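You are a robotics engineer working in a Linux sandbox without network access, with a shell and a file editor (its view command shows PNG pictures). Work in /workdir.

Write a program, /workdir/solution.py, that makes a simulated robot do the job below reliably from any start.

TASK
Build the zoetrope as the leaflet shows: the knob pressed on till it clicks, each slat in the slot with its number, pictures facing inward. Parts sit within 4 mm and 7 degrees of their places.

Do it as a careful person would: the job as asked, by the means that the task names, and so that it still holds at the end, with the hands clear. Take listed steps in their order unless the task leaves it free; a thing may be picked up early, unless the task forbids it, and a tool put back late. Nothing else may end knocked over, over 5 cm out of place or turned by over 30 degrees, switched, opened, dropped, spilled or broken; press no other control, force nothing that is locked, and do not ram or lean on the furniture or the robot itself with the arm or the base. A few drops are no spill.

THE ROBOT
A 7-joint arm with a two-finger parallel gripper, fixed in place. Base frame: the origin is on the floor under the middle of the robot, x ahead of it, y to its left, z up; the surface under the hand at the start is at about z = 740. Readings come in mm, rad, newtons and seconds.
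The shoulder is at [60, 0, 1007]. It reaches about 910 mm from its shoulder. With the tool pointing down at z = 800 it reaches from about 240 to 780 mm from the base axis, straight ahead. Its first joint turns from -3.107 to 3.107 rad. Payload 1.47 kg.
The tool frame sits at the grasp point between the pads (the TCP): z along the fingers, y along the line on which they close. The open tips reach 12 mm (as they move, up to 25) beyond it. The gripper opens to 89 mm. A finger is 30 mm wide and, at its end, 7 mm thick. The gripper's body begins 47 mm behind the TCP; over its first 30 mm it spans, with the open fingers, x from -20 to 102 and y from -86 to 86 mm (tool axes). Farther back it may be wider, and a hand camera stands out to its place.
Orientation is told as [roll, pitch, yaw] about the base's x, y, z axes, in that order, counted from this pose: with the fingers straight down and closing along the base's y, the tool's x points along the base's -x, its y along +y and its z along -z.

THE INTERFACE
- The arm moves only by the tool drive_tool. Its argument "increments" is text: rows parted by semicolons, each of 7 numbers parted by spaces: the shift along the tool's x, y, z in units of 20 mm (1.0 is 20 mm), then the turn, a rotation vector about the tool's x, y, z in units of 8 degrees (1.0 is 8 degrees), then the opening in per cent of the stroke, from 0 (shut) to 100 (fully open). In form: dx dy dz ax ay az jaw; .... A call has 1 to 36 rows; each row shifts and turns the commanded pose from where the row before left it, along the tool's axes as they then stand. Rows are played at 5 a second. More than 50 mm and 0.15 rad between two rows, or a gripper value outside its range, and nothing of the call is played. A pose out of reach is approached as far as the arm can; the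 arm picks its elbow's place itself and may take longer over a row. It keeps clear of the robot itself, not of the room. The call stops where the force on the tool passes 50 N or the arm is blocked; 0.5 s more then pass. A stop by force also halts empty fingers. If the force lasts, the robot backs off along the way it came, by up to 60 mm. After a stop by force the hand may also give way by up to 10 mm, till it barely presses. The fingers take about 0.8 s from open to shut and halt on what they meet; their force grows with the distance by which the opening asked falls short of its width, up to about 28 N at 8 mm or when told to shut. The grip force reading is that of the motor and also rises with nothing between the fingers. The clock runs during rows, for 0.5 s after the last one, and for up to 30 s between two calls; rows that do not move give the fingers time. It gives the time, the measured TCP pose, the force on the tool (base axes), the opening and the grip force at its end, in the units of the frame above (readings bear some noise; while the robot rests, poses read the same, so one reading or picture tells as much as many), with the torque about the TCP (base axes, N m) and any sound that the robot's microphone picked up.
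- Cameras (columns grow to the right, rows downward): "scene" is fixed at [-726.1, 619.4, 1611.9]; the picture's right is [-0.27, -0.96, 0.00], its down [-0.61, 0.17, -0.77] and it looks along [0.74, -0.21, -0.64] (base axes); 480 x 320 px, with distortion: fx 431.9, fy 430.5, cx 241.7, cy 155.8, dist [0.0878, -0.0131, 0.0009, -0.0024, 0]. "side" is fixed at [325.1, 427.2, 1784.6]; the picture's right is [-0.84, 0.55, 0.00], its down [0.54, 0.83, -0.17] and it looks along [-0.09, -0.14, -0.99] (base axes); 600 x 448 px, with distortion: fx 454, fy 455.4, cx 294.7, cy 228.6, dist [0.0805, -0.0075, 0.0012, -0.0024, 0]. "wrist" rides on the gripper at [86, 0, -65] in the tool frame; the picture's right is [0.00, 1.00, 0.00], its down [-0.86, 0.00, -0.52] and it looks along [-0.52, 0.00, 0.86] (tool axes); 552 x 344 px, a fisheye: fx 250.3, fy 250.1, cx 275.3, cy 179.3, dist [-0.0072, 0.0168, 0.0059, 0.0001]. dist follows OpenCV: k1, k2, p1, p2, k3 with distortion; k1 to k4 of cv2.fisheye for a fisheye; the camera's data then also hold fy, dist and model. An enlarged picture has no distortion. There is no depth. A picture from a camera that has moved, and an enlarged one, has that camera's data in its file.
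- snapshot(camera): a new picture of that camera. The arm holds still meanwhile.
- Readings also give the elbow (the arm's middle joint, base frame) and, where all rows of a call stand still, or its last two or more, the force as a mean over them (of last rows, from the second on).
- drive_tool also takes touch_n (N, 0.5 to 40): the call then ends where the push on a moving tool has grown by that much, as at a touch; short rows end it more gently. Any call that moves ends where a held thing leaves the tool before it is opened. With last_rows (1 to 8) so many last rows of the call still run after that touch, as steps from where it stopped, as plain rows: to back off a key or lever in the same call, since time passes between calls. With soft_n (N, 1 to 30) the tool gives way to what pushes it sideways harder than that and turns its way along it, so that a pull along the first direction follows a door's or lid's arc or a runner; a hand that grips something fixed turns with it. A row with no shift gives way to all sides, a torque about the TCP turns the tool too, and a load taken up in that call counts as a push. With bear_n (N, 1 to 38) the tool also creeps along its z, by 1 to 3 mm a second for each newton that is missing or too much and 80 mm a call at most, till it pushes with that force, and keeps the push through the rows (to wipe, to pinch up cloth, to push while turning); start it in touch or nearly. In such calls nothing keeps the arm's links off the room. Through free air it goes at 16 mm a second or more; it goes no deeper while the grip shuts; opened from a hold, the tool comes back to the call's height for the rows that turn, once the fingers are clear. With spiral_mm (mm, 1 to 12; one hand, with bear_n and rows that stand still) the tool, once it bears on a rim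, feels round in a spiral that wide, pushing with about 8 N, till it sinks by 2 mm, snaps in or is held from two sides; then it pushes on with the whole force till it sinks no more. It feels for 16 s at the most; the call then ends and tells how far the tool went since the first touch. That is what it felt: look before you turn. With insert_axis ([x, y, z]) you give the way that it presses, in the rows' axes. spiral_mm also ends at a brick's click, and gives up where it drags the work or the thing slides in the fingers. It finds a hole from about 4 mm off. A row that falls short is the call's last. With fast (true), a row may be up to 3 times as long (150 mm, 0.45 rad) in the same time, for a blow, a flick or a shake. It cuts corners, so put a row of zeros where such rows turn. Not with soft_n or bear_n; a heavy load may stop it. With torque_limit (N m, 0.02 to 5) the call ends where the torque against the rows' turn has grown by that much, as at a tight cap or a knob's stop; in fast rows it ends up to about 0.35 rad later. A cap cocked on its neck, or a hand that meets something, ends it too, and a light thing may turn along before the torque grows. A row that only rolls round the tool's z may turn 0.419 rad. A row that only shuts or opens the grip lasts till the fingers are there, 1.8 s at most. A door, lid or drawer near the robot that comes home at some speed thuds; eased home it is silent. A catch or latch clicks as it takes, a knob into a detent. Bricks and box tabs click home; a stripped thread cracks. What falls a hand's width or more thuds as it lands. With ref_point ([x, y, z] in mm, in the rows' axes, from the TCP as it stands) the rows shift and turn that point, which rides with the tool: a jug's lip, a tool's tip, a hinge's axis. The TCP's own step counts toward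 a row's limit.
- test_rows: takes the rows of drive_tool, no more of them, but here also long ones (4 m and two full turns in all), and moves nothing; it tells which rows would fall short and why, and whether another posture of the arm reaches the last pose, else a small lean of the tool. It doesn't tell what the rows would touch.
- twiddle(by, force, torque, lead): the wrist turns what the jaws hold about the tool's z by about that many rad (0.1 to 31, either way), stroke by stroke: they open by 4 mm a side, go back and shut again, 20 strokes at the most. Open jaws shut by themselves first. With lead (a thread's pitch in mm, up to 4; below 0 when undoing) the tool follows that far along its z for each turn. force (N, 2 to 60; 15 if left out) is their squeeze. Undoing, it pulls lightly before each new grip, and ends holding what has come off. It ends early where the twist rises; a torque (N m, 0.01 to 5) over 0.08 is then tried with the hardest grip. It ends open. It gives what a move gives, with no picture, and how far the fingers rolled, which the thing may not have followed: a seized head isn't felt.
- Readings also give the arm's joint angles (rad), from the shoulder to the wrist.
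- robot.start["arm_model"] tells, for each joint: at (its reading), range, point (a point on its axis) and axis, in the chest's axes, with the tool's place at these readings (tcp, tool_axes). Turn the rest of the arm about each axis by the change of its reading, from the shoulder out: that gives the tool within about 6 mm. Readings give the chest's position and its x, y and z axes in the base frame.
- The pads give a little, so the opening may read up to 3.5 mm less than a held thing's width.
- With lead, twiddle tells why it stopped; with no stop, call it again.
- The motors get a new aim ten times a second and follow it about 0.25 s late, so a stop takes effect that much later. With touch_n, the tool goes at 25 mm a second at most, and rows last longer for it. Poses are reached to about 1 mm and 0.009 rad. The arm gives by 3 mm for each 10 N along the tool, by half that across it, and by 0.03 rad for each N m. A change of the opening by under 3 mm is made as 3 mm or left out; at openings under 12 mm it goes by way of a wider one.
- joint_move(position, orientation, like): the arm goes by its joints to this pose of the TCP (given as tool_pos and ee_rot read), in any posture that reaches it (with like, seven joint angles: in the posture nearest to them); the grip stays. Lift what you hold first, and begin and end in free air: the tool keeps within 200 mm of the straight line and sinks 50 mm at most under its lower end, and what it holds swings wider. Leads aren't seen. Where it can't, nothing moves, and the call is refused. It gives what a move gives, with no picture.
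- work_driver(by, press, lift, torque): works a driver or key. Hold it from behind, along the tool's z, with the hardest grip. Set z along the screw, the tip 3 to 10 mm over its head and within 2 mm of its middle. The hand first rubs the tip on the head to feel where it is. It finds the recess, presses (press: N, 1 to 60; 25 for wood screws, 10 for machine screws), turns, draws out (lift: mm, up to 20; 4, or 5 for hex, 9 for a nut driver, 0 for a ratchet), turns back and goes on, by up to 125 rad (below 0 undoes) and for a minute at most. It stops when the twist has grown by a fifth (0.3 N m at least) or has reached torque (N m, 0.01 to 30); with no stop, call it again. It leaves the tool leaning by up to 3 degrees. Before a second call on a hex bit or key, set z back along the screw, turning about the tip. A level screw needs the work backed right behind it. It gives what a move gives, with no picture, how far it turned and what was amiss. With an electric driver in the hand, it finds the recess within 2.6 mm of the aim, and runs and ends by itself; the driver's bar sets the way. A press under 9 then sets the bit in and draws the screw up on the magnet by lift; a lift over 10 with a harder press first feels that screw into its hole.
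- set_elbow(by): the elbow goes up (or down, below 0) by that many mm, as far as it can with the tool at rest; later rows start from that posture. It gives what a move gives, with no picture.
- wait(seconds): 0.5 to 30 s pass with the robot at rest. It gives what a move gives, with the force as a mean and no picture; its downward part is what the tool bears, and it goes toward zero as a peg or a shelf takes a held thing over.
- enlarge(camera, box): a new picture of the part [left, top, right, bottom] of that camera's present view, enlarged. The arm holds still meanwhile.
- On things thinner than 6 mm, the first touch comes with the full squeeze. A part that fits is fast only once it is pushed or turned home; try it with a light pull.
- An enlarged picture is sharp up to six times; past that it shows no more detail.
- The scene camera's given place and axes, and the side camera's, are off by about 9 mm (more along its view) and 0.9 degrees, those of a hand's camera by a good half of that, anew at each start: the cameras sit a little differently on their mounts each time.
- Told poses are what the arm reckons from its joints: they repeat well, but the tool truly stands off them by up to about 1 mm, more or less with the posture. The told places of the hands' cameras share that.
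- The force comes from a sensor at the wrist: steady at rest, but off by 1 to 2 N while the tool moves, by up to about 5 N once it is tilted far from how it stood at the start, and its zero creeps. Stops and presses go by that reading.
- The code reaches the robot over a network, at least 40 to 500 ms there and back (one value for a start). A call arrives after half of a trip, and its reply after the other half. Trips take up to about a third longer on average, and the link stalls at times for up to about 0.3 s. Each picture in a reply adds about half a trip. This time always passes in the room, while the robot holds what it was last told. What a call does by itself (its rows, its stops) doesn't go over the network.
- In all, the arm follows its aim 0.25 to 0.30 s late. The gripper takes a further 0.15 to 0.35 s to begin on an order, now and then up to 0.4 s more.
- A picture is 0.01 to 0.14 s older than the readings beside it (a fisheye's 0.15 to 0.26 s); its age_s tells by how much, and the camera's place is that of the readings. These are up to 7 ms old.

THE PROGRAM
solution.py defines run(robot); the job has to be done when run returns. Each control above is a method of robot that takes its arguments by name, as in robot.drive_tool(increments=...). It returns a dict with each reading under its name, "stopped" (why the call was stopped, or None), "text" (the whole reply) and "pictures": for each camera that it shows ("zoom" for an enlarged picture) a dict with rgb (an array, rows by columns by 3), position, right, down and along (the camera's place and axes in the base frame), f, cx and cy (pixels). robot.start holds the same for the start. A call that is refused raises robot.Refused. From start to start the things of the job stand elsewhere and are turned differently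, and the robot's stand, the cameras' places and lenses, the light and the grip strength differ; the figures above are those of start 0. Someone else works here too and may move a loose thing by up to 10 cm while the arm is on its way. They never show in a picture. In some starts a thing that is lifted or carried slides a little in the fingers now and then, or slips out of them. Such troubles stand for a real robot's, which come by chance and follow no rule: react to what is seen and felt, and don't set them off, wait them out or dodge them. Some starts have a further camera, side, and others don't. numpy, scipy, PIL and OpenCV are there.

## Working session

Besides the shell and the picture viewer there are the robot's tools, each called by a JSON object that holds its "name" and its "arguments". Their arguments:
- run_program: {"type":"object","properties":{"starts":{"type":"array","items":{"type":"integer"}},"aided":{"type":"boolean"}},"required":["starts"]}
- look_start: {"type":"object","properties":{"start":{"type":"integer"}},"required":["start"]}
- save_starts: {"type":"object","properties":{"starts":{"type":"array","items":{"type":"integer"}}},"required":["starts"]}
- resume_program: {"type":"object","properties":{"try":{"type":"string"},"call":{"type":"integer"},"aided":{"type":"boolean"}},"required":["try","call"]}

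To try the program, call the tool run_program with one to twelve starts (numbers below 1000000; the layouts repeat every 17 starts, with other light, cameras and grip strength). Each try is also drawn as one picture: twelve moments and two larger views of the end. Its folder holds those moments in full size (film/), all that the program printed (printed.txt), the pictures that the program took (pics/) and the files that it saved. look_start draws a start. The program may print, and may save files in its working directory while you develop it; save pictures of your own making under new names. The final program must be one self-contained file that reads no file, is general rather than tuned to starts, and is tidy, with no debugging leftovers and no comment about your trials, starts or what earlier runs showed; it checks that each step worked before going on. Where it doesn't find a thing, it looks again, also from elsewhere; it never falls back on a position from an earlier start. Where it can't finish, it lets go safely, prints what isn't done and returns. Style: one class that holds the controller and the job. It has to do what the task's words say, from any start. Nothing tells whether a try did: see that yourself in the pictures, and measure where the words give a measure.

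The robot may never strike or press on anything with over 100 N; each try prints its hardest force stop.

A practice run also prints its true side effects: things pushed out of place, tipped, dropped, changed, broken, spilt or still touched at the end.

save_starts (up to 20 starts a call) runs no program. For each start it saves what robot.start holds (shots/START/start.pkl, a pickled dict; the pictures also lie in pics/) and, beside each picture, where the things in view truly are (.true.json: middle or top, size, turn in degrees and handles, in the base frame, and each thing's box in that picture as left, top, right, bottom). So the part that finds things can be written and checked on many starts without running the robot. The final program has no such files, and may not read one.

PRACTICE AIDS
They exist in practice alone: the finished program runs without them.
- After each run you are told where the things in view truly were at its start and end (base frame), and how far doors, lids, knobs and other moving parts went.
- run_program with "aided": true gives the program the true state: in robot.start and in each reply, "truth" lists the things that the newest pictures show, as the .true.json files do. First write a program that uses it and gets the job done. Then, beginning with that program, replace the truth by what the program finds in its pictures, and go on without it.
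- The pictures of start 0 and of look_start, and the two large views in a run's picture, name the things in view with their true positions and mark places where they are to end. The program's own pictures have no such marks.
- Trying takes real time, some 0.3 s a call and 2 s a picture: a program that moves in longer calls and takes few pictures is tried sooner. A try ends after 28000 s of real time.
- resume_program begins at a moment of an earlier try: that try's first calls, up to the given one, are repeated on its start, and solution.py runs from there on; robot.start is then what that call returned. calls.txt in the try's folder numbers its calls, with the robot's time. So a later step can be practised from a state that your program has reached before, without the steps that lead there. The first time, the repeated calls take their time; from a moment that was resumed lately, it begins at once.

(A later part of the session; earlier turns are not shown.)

View /workdir/v/side_a.png

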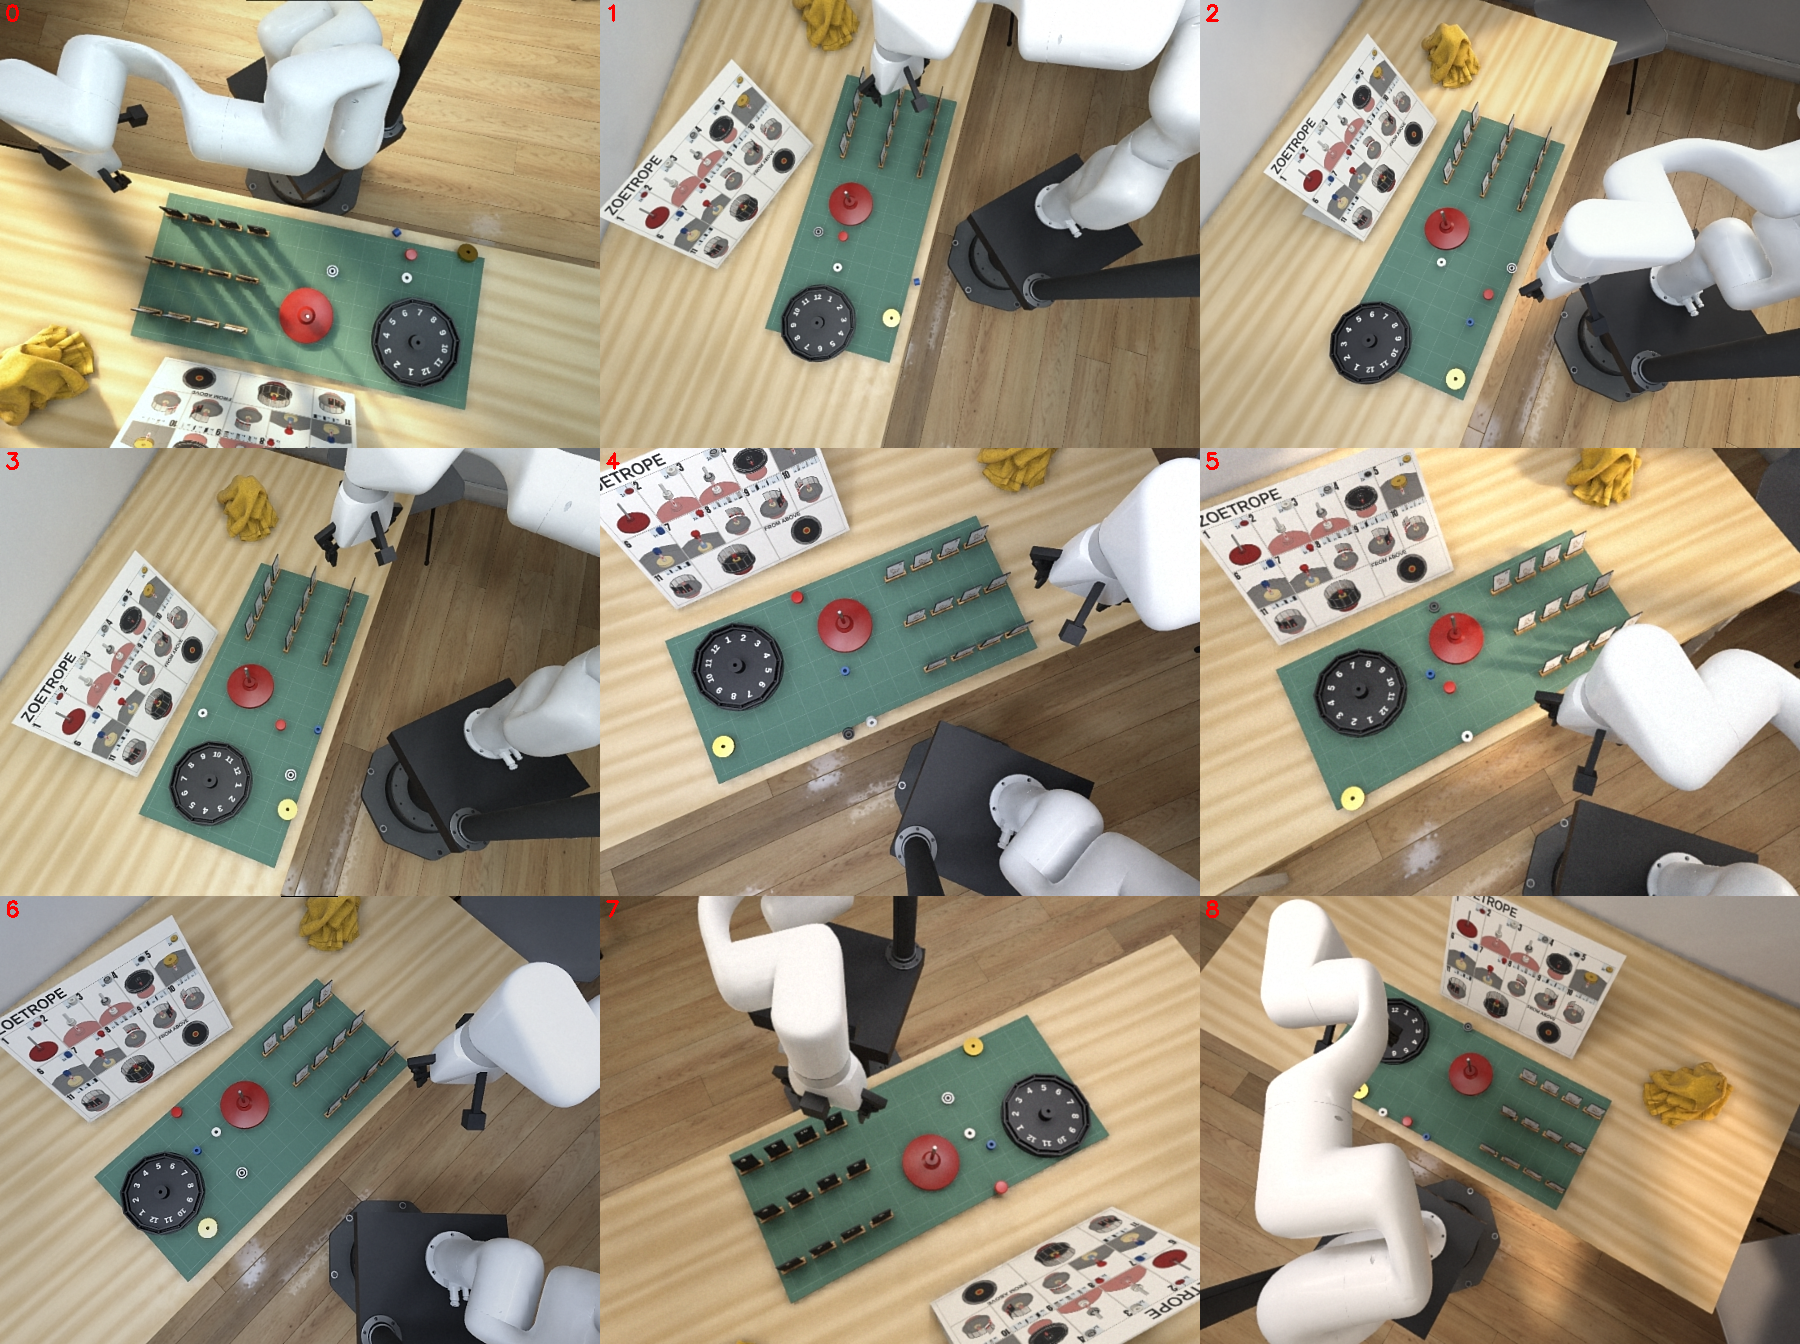

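View /workdir/v/scene_a.png

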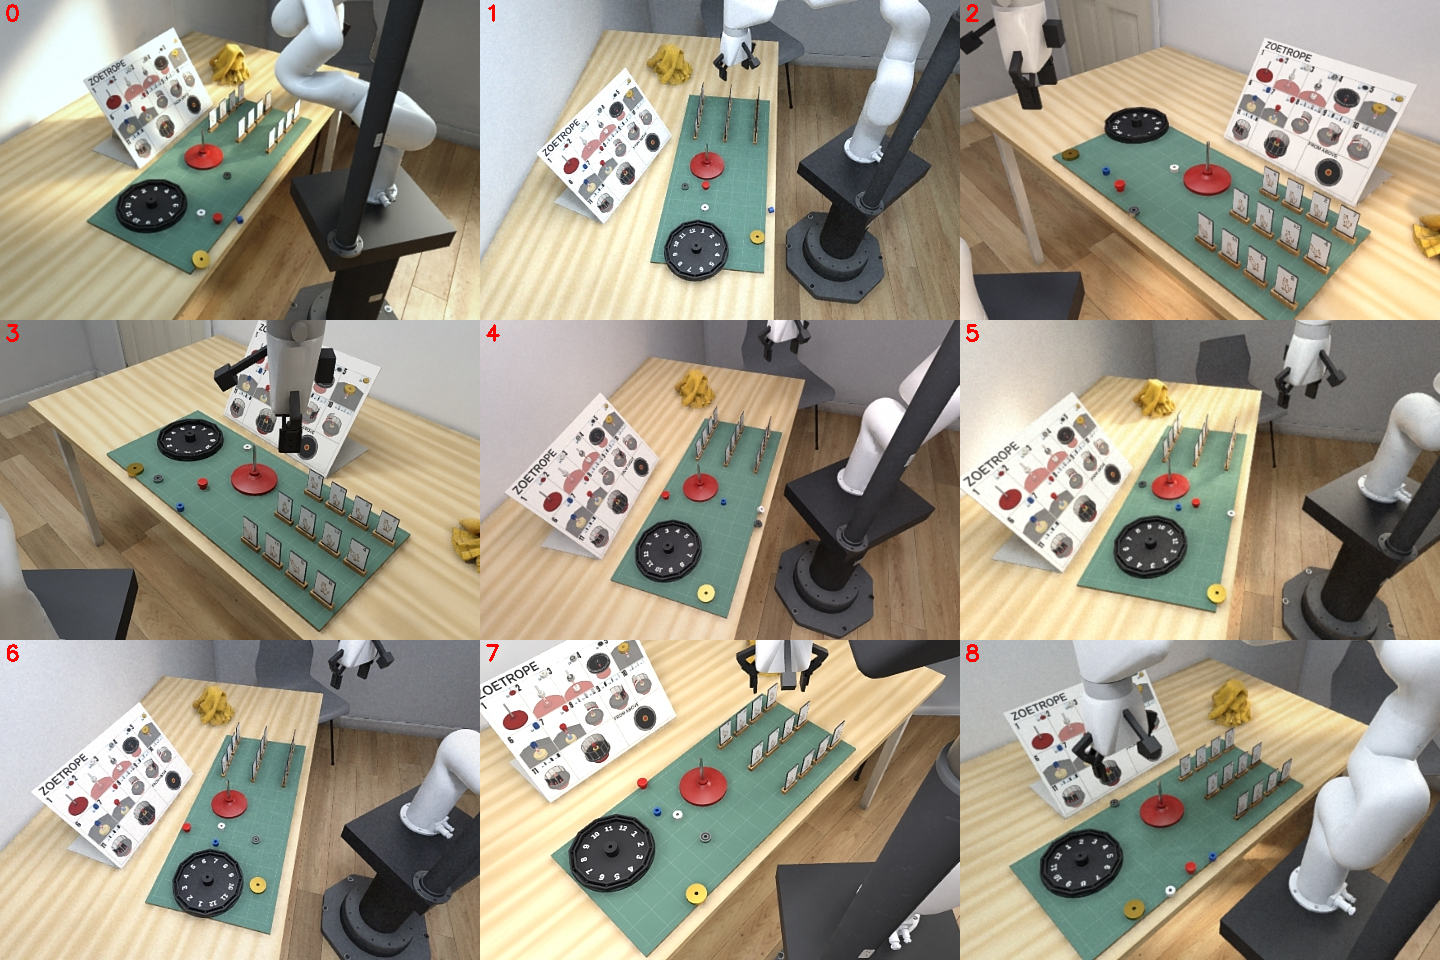

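```bash
cd /workdir; cat > solution.py <<'E'
def run(robot):
    for box in ([260,30,465,215],[285,45,345,100],[320,50,380,105],[355,60,415,115],[395,70,455,130],[270,85,330,140],[305,95,365,150],[345,105,405,160],[385,115,445,170],[265,115,325,170],[300,125,360,185],[340,140,410,205]):
        r=robot.enlarge(camera='scene',box=box)
        print(r['text'])
        z=r['pictures']['zoom']; print({k:(v if k!='rgb' else v.shape) for k,v in z.items()})
E
```

```text
(no output)
```

{"name": "run_program", "arguments": {"starts": [2]}}

```text
start 2: the program ran to its end; ended at 3 s after 12 calls; force stops 0; side effects: none; picture: runs/003_start2/film.png
truly, at the start (base frame, mm): thrust collar middle [334.0, 535.0, 754.0], turned 60.0 degrees; ball bearing middle [248.0, 373.0, 753.0], turned -120.0 degrees; hub weight middle [57.0, 600.0, 754.0], turned 9.0 degrees; spacer sleeve middle [163.0, 522.0, 756.0], turned 169.0 degrees; slotted turntable middle [216.0, 756.0, 763.0], turned 42.0 degrees; picture slat one middle [529.0, 304.0, 789.0], turned -45.0 degrees; picture slat two middle [652.0, 337.0, 789.0], turned -45.0 degrees; picture slat three middle [406.0, 272.0, 789.0], turned -45.0 degrees; picture slat four middle [620.0, 214.0, 789.0], turned -45.0 degrees; picture slat five middle [497.0, 181.0, 789.0], turned -45.0 degrees; picture slat six middle [562.0, 427.0, 789.0], turned -45.0 degrees; picture slat seven middle [697.0, 292.0, 789.0], turned -45.0 degrees; picture slat eight middle [542.0, 136.0, 789.0], turned -45.0 degrees; picture slat nine middle [484.0, 350.0, 789.0], turned -45.0 degrees; picture slat ten middle [451.0, 227.0, 789.0], turned -45.0 degrees; picture slat eleven middle [607.0, 382.0, 789.0], turned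 -45.0 degrees
truly, at the end (base frame, mm): thrust collar middle [334.0, 535.0, 754.0], turned 60.0 degrees; ball bearing middle [248.0, 373.0, 753.0], turned -120.0 degrees; hub weight middle [57.0, 600.0, 754.0], turned 9.0 degrees; spacer sleeve middle [163.0, 522.0, 756.0], turned 169.0 degrees; slotted turntable middle [216.0, 756.0, 763.0], turned 42.0 degrees; picture slat one middle [529.0, 304.0, 789.0], turned -45.0 degrees; picture slat two middle [652.0, 337.0, 789.0], turned -45.0 degrees; picture slat three middle [406.0, 272.0, 789.0], turned -45.0 degrees; picture slat four middle [620.0, 214.0, 789.0], turned -45.0 degrees; picture slat five middle [497.0, 181.0, 789.0], turned -45.0 degrees; picture slat six middle [562.0, 427.0, 789.0], turned -45.0 degrees; picture slat seven middle [697.0, 292.0, 789.0], turned -45.0 degrees; picture slat eight middle [542.0, 136.0, 789.0], turned -45.0 degrees; picture slat nine middle [484.0, 350.0, 789.0], turned -45.0 degrees; picture slat ten middle [451.0, 227.0, 789.0], turned -45.0 degrees; picture slat eleven middle [607.0, 382.0, 789.0], turned -45.0 degrees
65.8, 'cx': -587.8, 'cy': 556.0, 'age_s': 0.017, 'rgb': (320, 480, 3)}
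5.37 times; it has an f, cx and cy of its own
{'position': array([ 378.5, -348.4, 1396.4]), 'right': array([ 0.9996, -0.0269,  0.    ]), 'down': array([-0.0153, -0.5692, -0.822 ]), 'along': array([ 0.0221,  0.8217, -0.5694]), 'f': 2269.6, 'cx': -730.2, 'cy': 456.9, 'age_s': 0.044, 'rgb': (320, 480, 3)}
5.82 times; it has an f, cx and cy of its own
{'position': array([ 378.5, -348.4, 1396.4]), 'right': array([ 0.9996, -0.0269,  0.    ]), 'down': array([-0.0153, -0.5692, -0.822 ]), 'along': array([ 0.0221,  0.8217, -0.5694]), 'f': 2458.4, 'cx': -98.7, 'cy': 412.1, 'age_s': 0.037, 'rgb': (320, 480, 3)}
5.82 times; it has an f, cx and cy of its own
{'position': array([ 378.5, -348.4, 1396.4]), 'right': array([ 0.9996, -0.0269,  0.    ]), 'down': array([-0.0153, -0.5692, -0.822 ]), 'along': array([ 0.0221,  0.8217, -0.5694]), 'f': 2458.4, 'cx': -300.7, 'cy': 353.7, 'age_s': 0.031, 'rgb': (320, 480, 3)}
5.83 times; it has an f, cx and cy of its own
{'position': array([ 378.5, -348.4, 1396.4]), 'right': array([ 0.9996, -0.0269,  0.    ]), 'down': array([-0.0153, -0.5692, -0.822 ]), 'along': array([ 0.0221,  0.8217, -0.5694]), 'f': 2462.1, 'cx': -530.6, 'cy': 295.6, 'age_s': 0.014, 'rgb': (320, 480, 3)}
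5.85 times; it has an f, cx and cy of its own
{'position': array([ 378.5, -348.4, 1396.4]), 'right': array([ 0.9996, -0.0269,  0.    ]), 'down': array([-0.0153, -0.5692, -0.822 ]), 'along': array([ 0.0221,  0.8217, -0.5694]), 'f': 2473.1, 'cx': -761.7, 'cy': 237.7, 'age_s': 0.018, 'rgb': (320, 480, 3)}
5.80 times; it has an f, cx and cy of its own
{'position': array([ 378.5, -348.4, 1396.4]), 'right': array([ 0.9996, -0.0269,  0.    ]), 'down': array([-0.0153, -0.5692, -0.822 ]), 'along': array([ 0.0221,  0.8217, -0.5694]), 'f': 2451.1, 'cx': -68.7, 'cy': 237.4, 'age_s': 0.045, 'rgb': (320, 480, 3)}
5.32 times; it has an f, cx and cy of its own
{'position': array([ 378.5, -348.4, 1396.4]), 'right': array([ 0.9996, -0.0269,  0.    ]), 'down': array([-0.0153, -0.5692, -0.822 ]), 'along': array([ 0.0221,  0.8217, -0.5694]), 'f': 2248.0, 'cx': -227.9, 'cy': 164.2, 'age_s': 0.028, 'rgb': (320, 480, 3)}
4.93 times; it has an f, cx and cy of its own
{'position': array([ 378.5, -348.4, 1396.4]), 'right': array([ 0.9996, -0.0269,  0.    ]), 'down': array([-0.0153, -0.5692, -0.822 ]), 'along': array([ 0.0221,  0.8217, -0.5694]), 'f': 2083.8, 'cx': -412.2, 'cy': 77.7, 'age_s': 0.022, 'rgb': (320, 480, 3)}
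```

```bash
cd /workdir; ls runs/003_start2 runs/003_start2/pics; cat > mont.py <<'E'
import sys,cv2,numpy as np
def mont(files,out,cols=3,scale=1,label=True):
    ims=[]
    for f in files:
        im=cv2.imread(f) if isinstance(f,str) else f
        if scale!=1: im=cv2.resize(im,None,fx=scale,fy=scale,interpolation=cv2.INTER_CUBIC if scale>1 else cv2.INTER_AREA)
        im=im.copy()
        if label and isinstance(f,str): cv2.putText(im,f.split('/')[-1][:-4],(3,14),0,0.5,(255,0,255),1)
        ims.append(im)
    h=max(i.shape[0] for i in ims); w=max(i.shape[1] for i in ims)
    ims=[cv2.copyMakeBorder(i,0,h-i.shape[0],0,w-i.shape[1],0) for i in ims]
    while len(ims)%cols: ims.append(np.zeros_like(ims[0]))
    cv2.imwrite(out,np.vstack([np.hstack(ims[i:i+cols]) for i in range(0,len(ims),cols)]))
if __name__=='__main__':
    mont(sys.argv[4:],sys.argv[1],int(sys.argv[2]),float(sys.argv[3]))
E
python3 mont.py v/m.png 3 1.25 runs/003_start2/pics/*zoom*.png
```

```text
runs/003_start2:
calls.txt
film
film.png
pics
printed.txt
solution.py

runs/003_start2/pics:
000_scene.json
000_scene.png
000_side.json
000_side.png
000_wrist.json
000_wrist.png
001_zoom.json
001_zoom.png
002_zoom.json
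002_zoom.png
003_zoom.json
003_zoom.png
004_zoom.json
004_zoom.png
005_zoom.json
005_zoom.png
006_zoom.json
006_zoom.png
007_zoom.json
007_zoom.png
008_zoom.json
008_zoom.png
009_zoom.json
009_zoom.png
010_zoom.json
010_zoom.png
011_zoom.json
011_zoom.png
012_zoom.json
012_zoom.png
```

View /workdir/v/m.png

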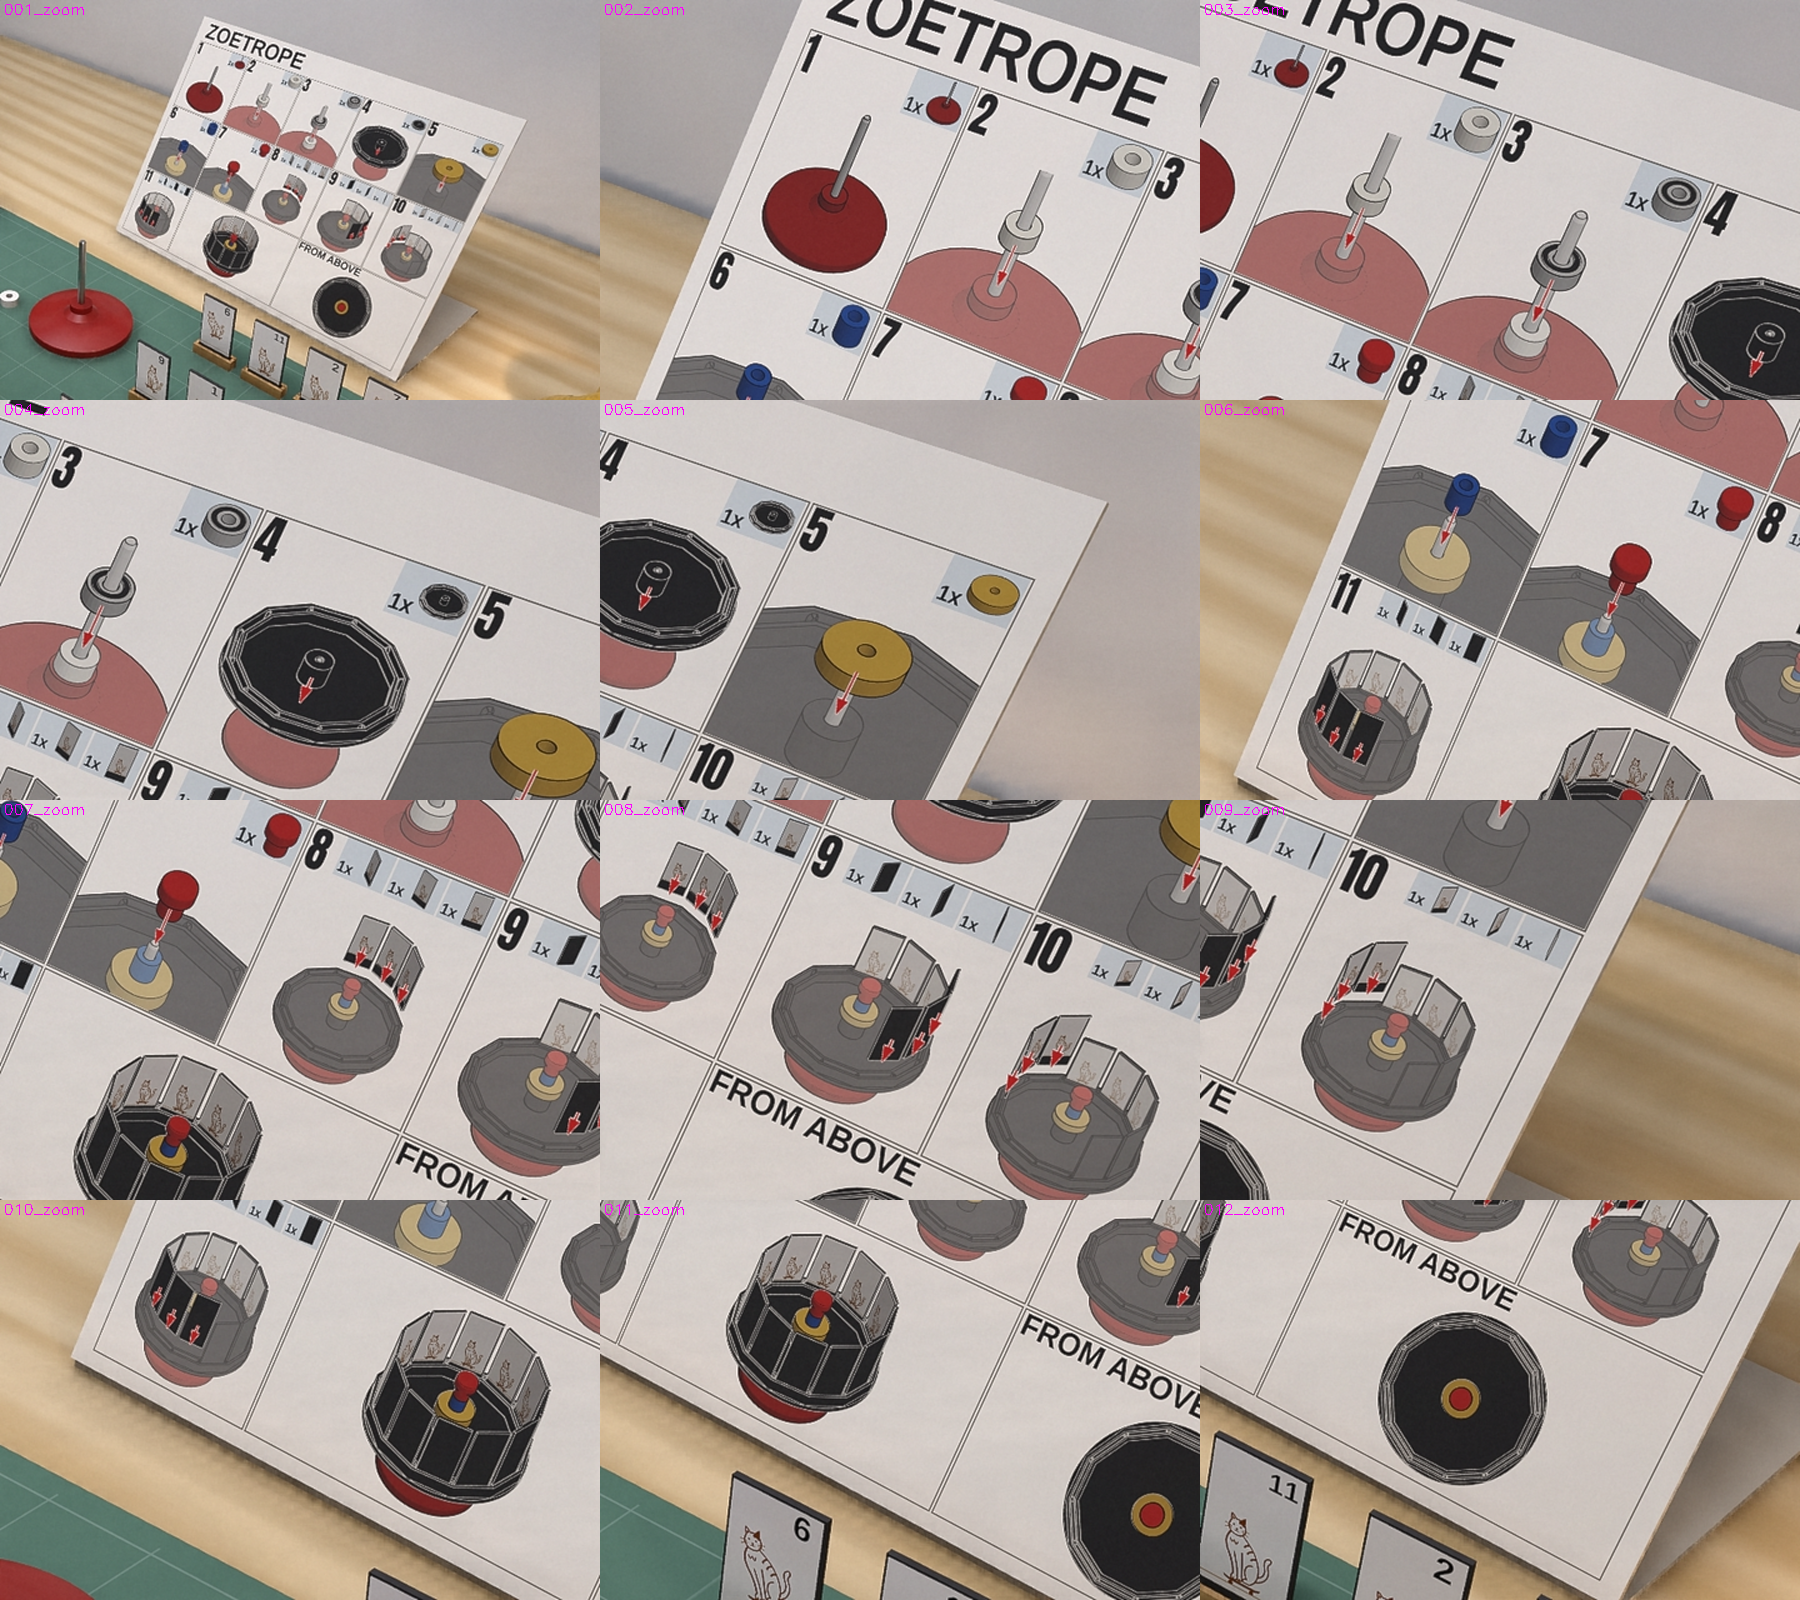

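```bash
cd /workdir; python3 - <<'E'
import pickle,numpy as np
from scipy.spatial.transform import Rotation as Ro
np.set_printoptions(precision=3,suppress=True,linewidth=200)
R0=np.diag([-1.,1,-1])
for s in range(17):
    st=pickle.load(open(f'shots/{s}/start.pkl','rb'))
    w=st['pictures']['wrist']
    R=Ro.from_euler('xyz',st['ee_rot']).as_matrix()@R0
    print(s,R.T@(w['position']-st['tool_pos']),R.T@w['right'],R.T@w['along'],w['f'],w['fy'],w['cx'],w['cy'],w['dist'],w['model'])
    for c in ['scene','side']:
        w=st['pictures'][c]; print('      ',c,w['position'],w['along'],w['f'])
print(st['pictures']['wrist'].keys())
E
```

```text
0 [ 85.998   1.272 -65.   ] [-0.001  1.     0.   ] [-0.516 -0.     0.857] 250.3 250.1 275.3 179.3 [-0.007  0.017  0.006  0.   ] fisheye
       scene [-726.1  619.4 1611.9] [ 0.742 -0.206 -0.638] 431.9
       side [ 325.1  427.2 1784.6] [-0.092 -0.142 -0.986] 454.0
1 [ 85.7  -0.9 -64.9] [-0.     1.     0.001] [-0.518 -0.001  0.856] 250.3 250.1 275.3 179.3 [-0.007  0.017  0.006  0.   ] fisheye
       scene [-362.3 1010.5 1839.4] [ 0.499 -0.402 -0.767] 404.7
       side [  52.3  508.8 1786. ] [ 0.163 -0.095 -0.982] 389.6
2 [ 85.698   0.842 -64.902] [ 0.001  1.    -0.001] [-0.517  0.002  0.856] 250.3 250.1 275.3 179.3 [-0.007  0.017  0.006  0.   ] fisheye
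       scene [ 378.5 -348.4 1396.4] [ 0.022  0.822 -0.569] 422.6
       side [  -4.1  526.2 1784.5] [ 0.34  -0.146 -0.929] 414.9
3 [ 86.5   1.  -65. ] [ 0.     1.    -0.001] [-0.516  0.001  0.856] 250.3 250.1 275.3 179.3 [-0.007  0.017  0.006  0.   ] fisheye
       scene [ 403.6 -304.7 1450.5] [-0.01   0.765 -0.644] 412.7
       side [  19.9  544.9 1745.3] [ 0.349 -0.163 -0.923] 416.7
4 [ 85.9  -1.  -65.1] [ 0.002  1.    -0.001] [-0.517  0.002  0.856] 250.3 250.1 275.3 179.3 [-0.007  0.017  0.006  0.   ] fisheye
       scene [-363.9  718.3 1559. ] [ 0.585 -0.308 -0.751] 309.5
       side [  83.   295.3 1811.2] [ 0.12   0.049 -0.992] 481.7
5 [ 85.47    0.271 -64.871] [ 0.     1.    -0.001] [-0.518  0.001  0.855] 250.3 250.1 275.3 179.3 [-0.007  0.017  0.006  0.   ] fisheye
       scene [-267.3  892.7 1432.4] [ 0.637 -0.419 -0.647] 316.3
       side [  37.   367.4 1764.4] [ 0.295  0.088 -0.952] 489.8
6 [ 87.3     0.629 -64.699] [-0.002  1.    -0.001] [-0.516 -0.     0.856] 250.3 250.1 275.3 179.3 [-0.007  0.017  0.006  0.   ] fisheye
       scene [-193.6  786.8 1540. ] [ 0.583 -0.345 -0.736] 310.8
       side [ 139.2  366.4 1793.1] [ 0.213  0.003 -0.977] 440.8
7 [ 85.5   0.1 -65. ] [ 0.001  1.    -0.001] [-0.517  0.001  0.856] 250.3 250.1 275.3 179.3 [-0.007  0.017  0.006  0.   ] fisheye
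       scene [-273.1  324.7 1628.7] [ 0.595 -0.007 -0.803] 431.9
       side [ 656.7  388.2 1780.3] [-0.314 -0.099 -0.944] 502.0
8 [ 87.   -0.3 -65.1] [0.    1.    0.002] [-0.516 -0.002  0.857] 250.3 250.1 275.3 179.3 [-0.007  0.017  0.006  0.   ] fisheye
       scene [-107.   540.4 1526.1] [ 0.51  -0.506 -0.695] 389.1
       side [ 217.5 -122.2 1767.4] [ 0.165  0.092 -0.982] 390.5
9 [ 87.5    -0.075 -65.3  ] [-0.001  1.    -0.002] [-0.517  0.001  0.856] 250.3 250.1 275.3 179.3 [-0.007  0.017  0.006  0.   ] fisheye
       scene [-245.7  432.3 1616.9] [ 0.625 -0.129 -0.77 ] 323.4
       side [ 671.5  513.3 1785.2] [-0.275 -0.189 -0.943] 535.7
10 [ 86.1    -0.63  -64.799] [ 0.001  1.    -0.   ] [-0.516  0.001  0.856] 250.3 250.1 275.3 179.3 [-0.007  0.017  0.006  0.   ] fisheye
       scene [-355.6  351.5 1557.1] [ 0.711 -0.029 -0.702] 364.6
       side [ 306.3  189.2 1842.8] [ 0.05   0.115 -0.992] 441.2
11 [ 87.231   0.326 -64.926] [ 0.001  1.    -0.001] [-0.518  0.001  0.856] 250.3 250.1 275.3 179.3 [-0.007  0.017  0.006  0.   ] fisheye
       scene [-361.8  523.2 1588.2] [ 0.645 -0.088 -0.759] 337.1
       side [ 146.6  232.  1791.5] [ 0.134  0.213 -0.968] 442.2
12 [ 85.2   0.8 -65.1] [0.001 1.    0.001] [-0.518 -0.     0.856] 250.3 250.1 275.3 179.3 [-0.007  0.017  0.006  0.   ] fisheye
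       scene [ 195.9 -442.5 1660. ] [ 0.225  0.405 -0.886] 333.6
       side [ 433.2  -46.  2177. ] [-0.046  0.056 -0.997] 597.0
13 [ 86.3   0.8 -65. ] [ 0.  1. -0.] [-0.517  0.     0.856] 250.3 250.1 275.3 179.3 [-0.007  0.017  0.006  0.   ] fisheye
       scene [-430.1  566.3 1535.3] [ 0.688 -0.207 -0.696] 328.8
       side [  35.6  228.  1819.8] [ 0.294  0.107 -0.95 ] 484.1
14 [ 87.27    0.93  -65.073] [ 0.  1. -0.] [-0.518  0.     0.856] 250.3 250.1 275.3 179.3 [-0.007  0.017  0.006  0.   ] fisheye
       scene [-175.   876.3 1543.7] [ 0.477 -0.445 -0.758] 306.5
       side [ 446.4  619.7 1754.5] [-0.181 -0.201 -0.963] 416.5
15 [ 86.5   1.4 -65. ] [ 0.001  1.    -0.   ] [-0.517  0.001  0.856] 250.3 250.1 275.3 179.3 [-0.007  0.017  0.006  0.   ] fisheye
       scene [ 329.8 -257.  1447.8] [-0.04   0.775 -0.631] 410.9
       side [  -3.5  485.8 1795.2] [ 0.263 -0.09  -0.961] 451.3
16 [ 86.072   0.858 -65.071] [0.    1.    0.001] [-0.516 -0.001  0.857] 250.3 250.1 275.3 179.3 [-0.007  0.017  0.006  0.   ] fisheye
       scene [ 364.1 -327.  1344.7] [-0.106  0.827 -0.552] 404.7
       side [ 342.1  373.3 1769.2] [-0.163 -0.045 -0.986] 364.5
dict_keys(['position', 'right', 'down', 'along', 'f', 'cx', 'cy', 'fy', 'dist', 'model', 'age_s', 'rgb'])
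```

View /workdir/v/wrist_a.png

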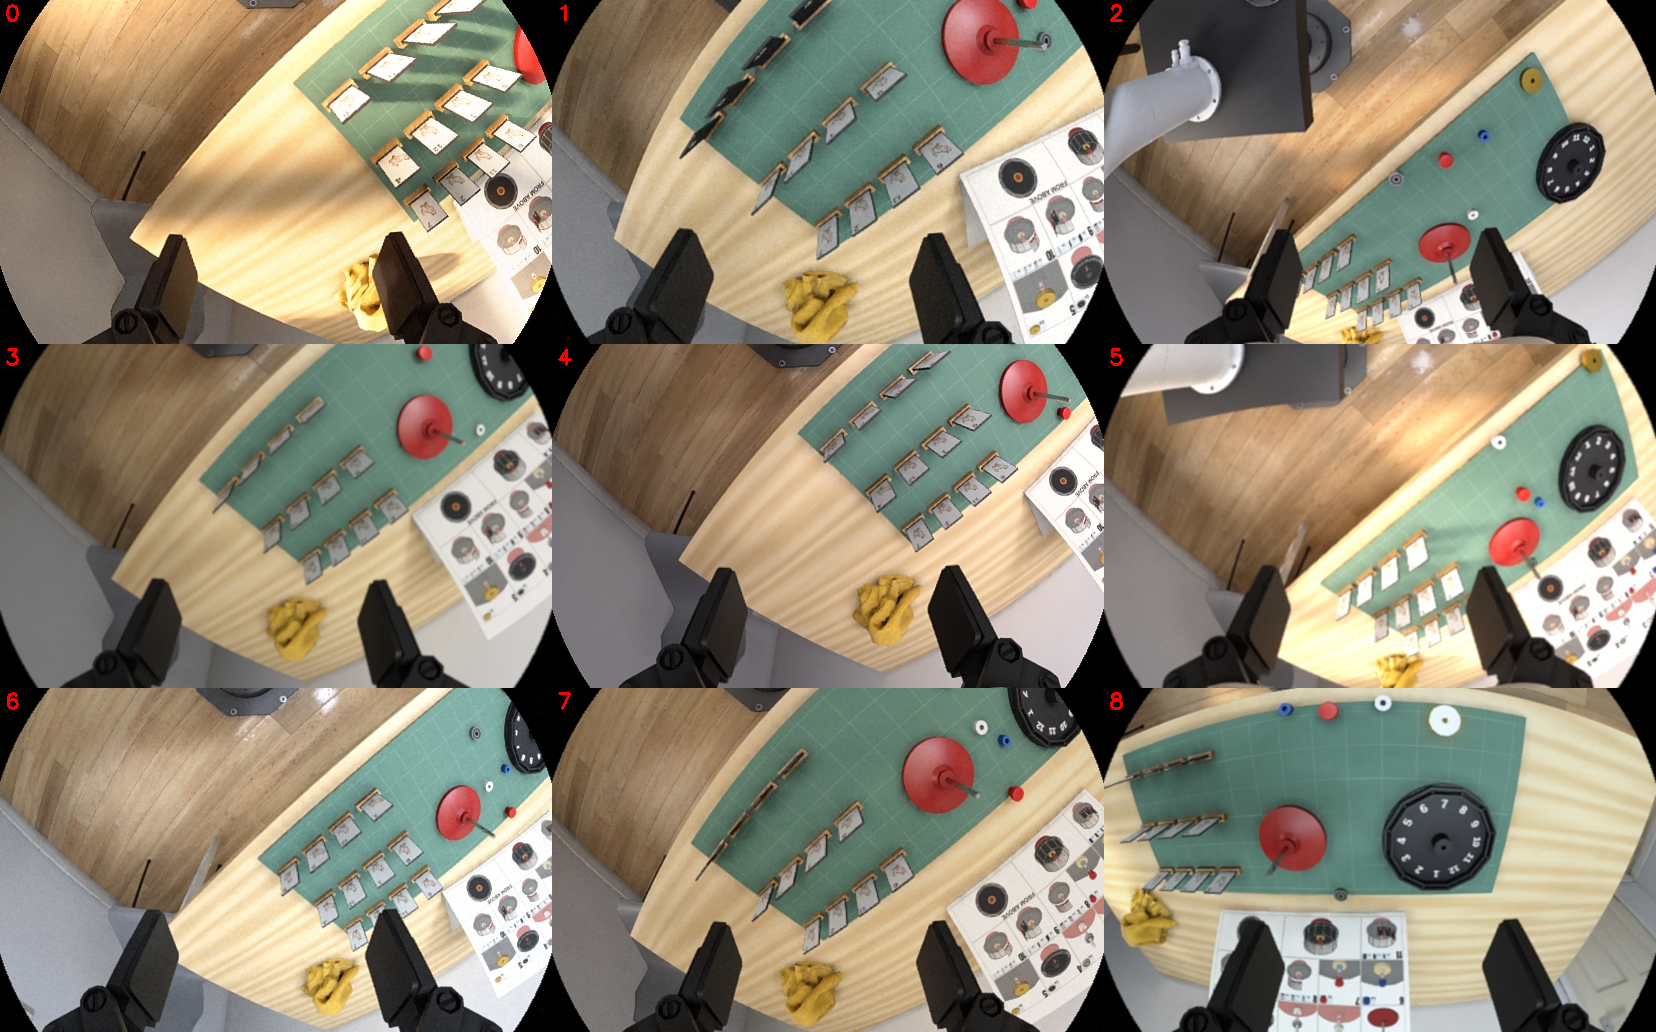

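```bash
cd /workdir; cat > devlib.py <<'E'
import numpy as np, cv2, pickle, math
from scipy.spatial.transform import Rotation as Ro
np.set_printoptions(precision=2,suppress=True,linewidth=200)
DOWN=np.diag([-1.,1,-1])
def rz(a): return Ro.from_euler('z',a).as_matrix()
def rot(v): return Ro.from_rotvec(v).as_matrix()
def tool_R(r): return Ro.from_euler('xyz',r['ee_rot']).as_matrix()@DOWN
def project(pic,P):
    P=np.atleast_2d(P)-pic['position']
    x,y,z=P@pic['right'],P@pic['down'],P@pic['along']
    if pic.get('model')=='fisheye':
        r=np.hypot(x,y)+1e-9; t=np.arctan2(r,z); k=pic['dist']
        td=t*(1+k[0]*t**2+k[1]*t**4+k[2]*t**6+k[3]*t**8)
        return np.c_[pic['cx']+pic['f']*td*x/r,pic['cy']+pic['fy']*td*y/r]
    return np.c_[pic['cx']+pic['f']*x/z,pic['cy']+pic.get('fy',pic['f'])*y/z]
class Dev:
    def __init__(s,robot):
        s.r=robot; s.last=robot.start; s.log=[('start',robot.start)]; s.jaw=100
        s.p=np.array(s.last['tool_pos'],float); s.R=tool_R(s.last)
    def call(s,name,tag='',**k):
        r=getattr(s.r,name)(**k); s.log.append((tag or name,dict(r)))
        if 'tool_pos' in r: s.last=r
        return r
    def move(s,p=None,R=None,jaw=None,step=40,hold=0,tag='',**k):
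        p=s.p if p is None else np.array(p,float); R=s.R if R is None else R
        if jaw is not None: s.jaw=jaw
        rv=Ro.from_matrix(s.R.T@R).as_rotvec()
        n=max(1,int(np.ceil(max(np.linalg.norm(p-s.p)/step,np.linalg.norm(rv)/0.14))))
        rows=[]; Rc=s.R
        for i in range(n):
            d=Rc.T@(p-s.p)/n/20; a=np.degrees(rv)/n/8
            rows.append(' '.join('%.5f'%v for v in [*d,*a,s.jaw])); Rc=Rc@rot(rv/n)
        rows+=['0 0 0 0 0 0 %.3f'%s.jaw]*hold
        for i in range(0,len(rows),36):
            r=s.call('drive_tool',tag,increments=';'.join(rows[i:i+36]),**k)
        ep=np.array(r['tool_pos'])-p; eR=Ro.from_matrix(tool_R(r)@R.T).as_rotvec()
        print('move',tag,p,'err',ep,np.degrees(eR),'F',r['wrist_force'],'open',r['opening'],r['finger_force'],r['stopped'],list(r.get('pictures',{})))
        s.p=np.array(r['tool_pos'],float); s.R=tool_R(r)
        return r
    def snap(s,tag='',cam='wrist'):
        return s.call('snapshot',tag,camera=cam)['pictures'][cam]
    def wristpic(s):
        w=dict(s.r.start['pictures']['wrist']); R=tool_R(s.last); p=np.array(s.last['tool_pos'])
        w.update(position=p+R@[86,0,-65],right=R@[0,1,0],down=R@[-.856,0,-.517],along=R@[-.517,0,.856]); return w
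    def zoom(s,P,size,tag=''):
        w=s.wristpic(); u,v=project(w,P)[0]; h=size/2/np.linalg.norm(P-w['position'])*250
        box=[int(max(0,u-h*1.6)),int(max(0,v-h)),int(min(552,u+h*1.6)),int(min(344,v+h))]
        r=s.call('enlarge',tag,camera='wrist',box=box); z=r['pictures']['zoom']
        print('zoom',tag,box,{k:v for k,v in z.items() if k!='rgb'},z['rgb'].shape)
        return z
    def save(s): pickle.dump(s.log,open('log.pkl','wb'))
E
cat devlib.py > solution.py; cat >> solution.py <<'E'
def run(robot):
    d=Dev(robot)
    T={t['name']:t for t in robot.start['truth']}
    print(robot.start['truth'][0])
    R=rz(np.radians(45))@DOWN
    u=np.array([1,1,0])/2**.5
    r=d.move([330,450,1000],R); print(r['text'])
    d.snap('over')
    base=np.array([401,555,749.])
    for nm,P,sz in [('collar',T['thrust collar']['centre'],40),('bearing',T['ball bearing']['centre'],40),('weight',T['hub weight']['centre'],60),('sleeve',T['spacer sleeve']['centre'],40),('knob',[215,452,756],90)]:
        P=np.array(P,float)
        d.move([P[0],P[1],920]); d.move([P[0],P[1],810]); d.snap(nm); d.zoom(P,sz,nm); d.move([P[0],P[1],920])
    P=np.array(T['slotted turntable']['centre'],float)
    d.move(P+[0,0,150]-30*u); d.snap('tt'); d.zoom(P,200,'tt')
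    d.move(P+[0,0,70]-30*u); d.snap('tt'); d.zoom(P,60,'tt'); d.zoom(P-85*u,60,'tt');d.zoom(P+[60,-60,0],60,'tt')
    d.move(P+[0,0,170]-30*u)
    d.move([400,500,930]); d.snap('base')
    P=np.array(T['picture slat nine']['centre'],float)
    d.move(P+[0,0,120]); d.move(P+[0,0,80]); d.snap('slat'); d.zoom(P,110,'slat'); d.zoom(P-[0,0,35],50,'slat')
    d.move(P+[0,0,170])
    for j in [100,80,60,40,20,10,0]:
        d.move(jaw=j,hold=4); d.snap('jaw%d'%j)
    d.save()
E
```

```text
(no output)
```

{"name": "run_program", "arguments": {"starts": [2], "aided": true}}

```text
start 2: the program ran to its end; ended at 64 s after 58 calls; force stops 0; side effects: none; picture: runs/004_start2/film.png
truly, at the start (base frame, mm): thrust collar middle [334.0, 535.0, 754.0], turned 60.0 degrees; ball bearing middle [248.0, 373.0, 753.0], turned -120.0 degrees; hub weight middle [57.0, 600.0, 754.0], turned 9.0 degrees; spacer sleeve middle [163.0, 522.0, 756.0], turned 169.0 degrees; slotted turntable middle [216.0, 756.0, 763.0], turned 42.0 degrees; picture slat one middle [529.0, 304.0, 789.0], turned -45.0 degrees; picture slat two middle [652.0, 337.0, 789.0], turned -45.0 degrees; picture slat three middle [406.0, 272.0, 789.0], turned -45.0 degrees; picture slat four middle [620.0, 214.0, 789.0], turned -45.0 degrees; picture slat five middle [497.0, 181.0, 789.0], turned -45.0 degrees; picture slat six middle [562.0, 427.0, 789.0], turned -45.0 degrees; picture slat seven middle [697.0, 292.0, 789.0], turned -45.0 degrees; picture slat eight middle [542.0, 136.0, 789.0], turned -45.0 degrees; picture slat nine middle [484.0, 350.0, 789.0], turned -45.0 degrees; picture slat ten middle [451.0, 227.0, 789.0], turned -45.0 degrees; picture slat eleven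 middle [607.0, 382.0, 789.0], turned -45.0 degrees
truly, at the end (base frame, mm): thrust collar middle [334.0, 535.0, 754.0], turned 60.0 degrees; ball bearing middle [248.0, 373.0, 753.0], turned -120.0 degrees; hub weight middle [57.0, 600.0, 754.0], turned 9.0 degrees; spacer sleeve middle [163.0, 522.0, 756.0], turned 169.0 degrees; slotted turntable middle [216.0, 756.0, 763.0], turned 42.0 degrees; picture slat one middle [529.0, 304.0, 789.0], turned -45.0 degrees; picture slat two middle [652.0, 337.0, 789.0], turned -45.0 degrees; picture slat three middle [406.0, 272.0, 789.0], turned -45.0 degrees; picture slat four middle [620.0, 214.0, 789.0], turned -45.0 degrees; picture slat five middle [497.0, 181.0, 789.0], turned -45.0 degrees; picture slat six middle [562.0, 427.0, 789.0], turned -45.0 degrees; picture slat seven middle [697.0, 292.0, 789.0], turned -45.0 degrees; picture slat eight middle [542.0, 136.0, 789.0], turned -45.0 degrees; picture slat nine middle [484.0, 350.0, 789.0], turned -45.0 degrees; picture slat ten middle [451.0, 227.0, 789.0], turned -45.0 degrees; picture slat eleven middle [607.0, 382.0, 789.0], turned -45.0 degrees
.89  69.8 ] [0. 0. 0.] F [0.2, 0.3, 0.1] open 88.8 0.1 None []
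zoom tt [256, 164, 352, 224] {'position': array([136.8, 635.5, 967.9]), 'right': array([-0.71,  0.71,  0.  ]), 'down': array([0.61, 0.6 , 0.52]), 'along': array([ 0.36,  0.37, -0.85]), 'f': 1386.8, 'cx': 107.8, 'cy': 190.2, 'age_s': 0.223} (552, 552, 3)
zoom tt [253, 76, 365, 146] {'position': array([136.8, 635.5, 968. ]), 'right': array([-0.71,  0.71,  0.  ]), 'down': array([0.61, 0.6 , 0.52]), 'along': array([ 0.36,  0.37, -0.85]), 'f': 1117.1, 'cx': 106.1, 'cy': 608.1, 'age_s': 0.216} (552, 552, 3)
zoom tt [172, 164, 266, 223] {'position': array([136.8, 635.5, 968. ]), 'right': array([-0.71,  0.71,  0.  ]), 'down': array([0.61, 0.6 , 0.52]), 'along': array([ 0.36,  0.37, -0.85]), 'f': 1360.8, 'cx': 602.7, 'cy': 192.6, 'age_s': 0.21} (552, 552, 3)
move  [194.79 734.79 933.  ] err [  2.71 -39.19 -28.8 ] [0. 0. 0.] F [0.1, 0.2, -0.3] open 88.8 0.0 None []
move  [400. 500. 930.] err [-0.9  1.1 -1.4] [0.08 0.08 0.  ] F [-0.5, 0.5, 0.2] open 88.8 0.1 None []
move  [484. 350. 909.] err [-0.2 -0.1  1.7] [0. 0. 0.] F [0.0, 0.3, -0.1] open 88.8 0.0 None []
move  [484. 350. 869.] err [ 0.8 -1.5  0.4] [ 0.08 -0.08  0.  ] F [0.3, 0.0, 0.0] open 88.8 0.0 None []
zoom slat [147, 95, 407, 258] {'position': array([424.3, 288.1, 934.4]), 'right': array([-0.71,  0.71,  0.  ]), 'down': array([0.6 , 0.6 , 0.52]), 'along': array([ 0.36,  0.37, -0.85]), 'f': 461.6, 'cx': 271.4, 'cy': 282.3, 'age_s': 0.205} (552, 552, 3)
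zoom slat [226, 123, 326, 185] {'position': array([424.3, 288.1, 934.4]), 'right': array([-0.71,  0.71,  0.  ]), 'down': array([0.6 , 0.6 , 0.52]), 'along': array([ 0.36,  0.37, -0.85]), 'f': 1339.1, 'cx': 272.1, 'cy': 415.7, 'age_s': 0.199} (552, 552, 3)
move  [484. 350. 959.] err [ 0.2 -0.1 -0.1] [0. 0. 0.] F [0.2, -0.1, -0.2] open 88.8 0.0 None []
move  [484.2 349.9 958.9] err [0.1 0.4 0. ] [-0.08  0.08 -0.  ] F [0.4, -0.2, 0.0] open 88.8 0.1 None []
move  [484.3 350.3 958.9] err [0. 0. 0.] [0. 0. 0.] F [0.4, -0.2, 0.2] open 70.7 0.0 None []
move  [484.3 350.3 958.9] err [0. 0. 0.] [0. 0. 0.] F [0.3, 0.0, -0.1] open 52.8 0.1 None []
move  [484.3 350.3 958.9] err [0. 0. 0.] [0. 0. 0.] F [0.5, 0.0, 0.3] open 36.0 0.0 None []
move  [484.3 350.3 958.9] err [0. 0. 0.] [0. 0. 0.] F [0.2, 0.0, 0.0] open 17.9 0.0 None []
move  [484.3 350.3 958.9] err [0. 0. 0.] [0. 0. 0.] F [0.2, -0.1, -0.1] open 8.0 0.0 None []
move  [484.3 350.3 958.9] err [0. 0. 0.] [0. 0. 0.] F [0.2, 0.0, 0.1] open 0.0 22.0 None []
```

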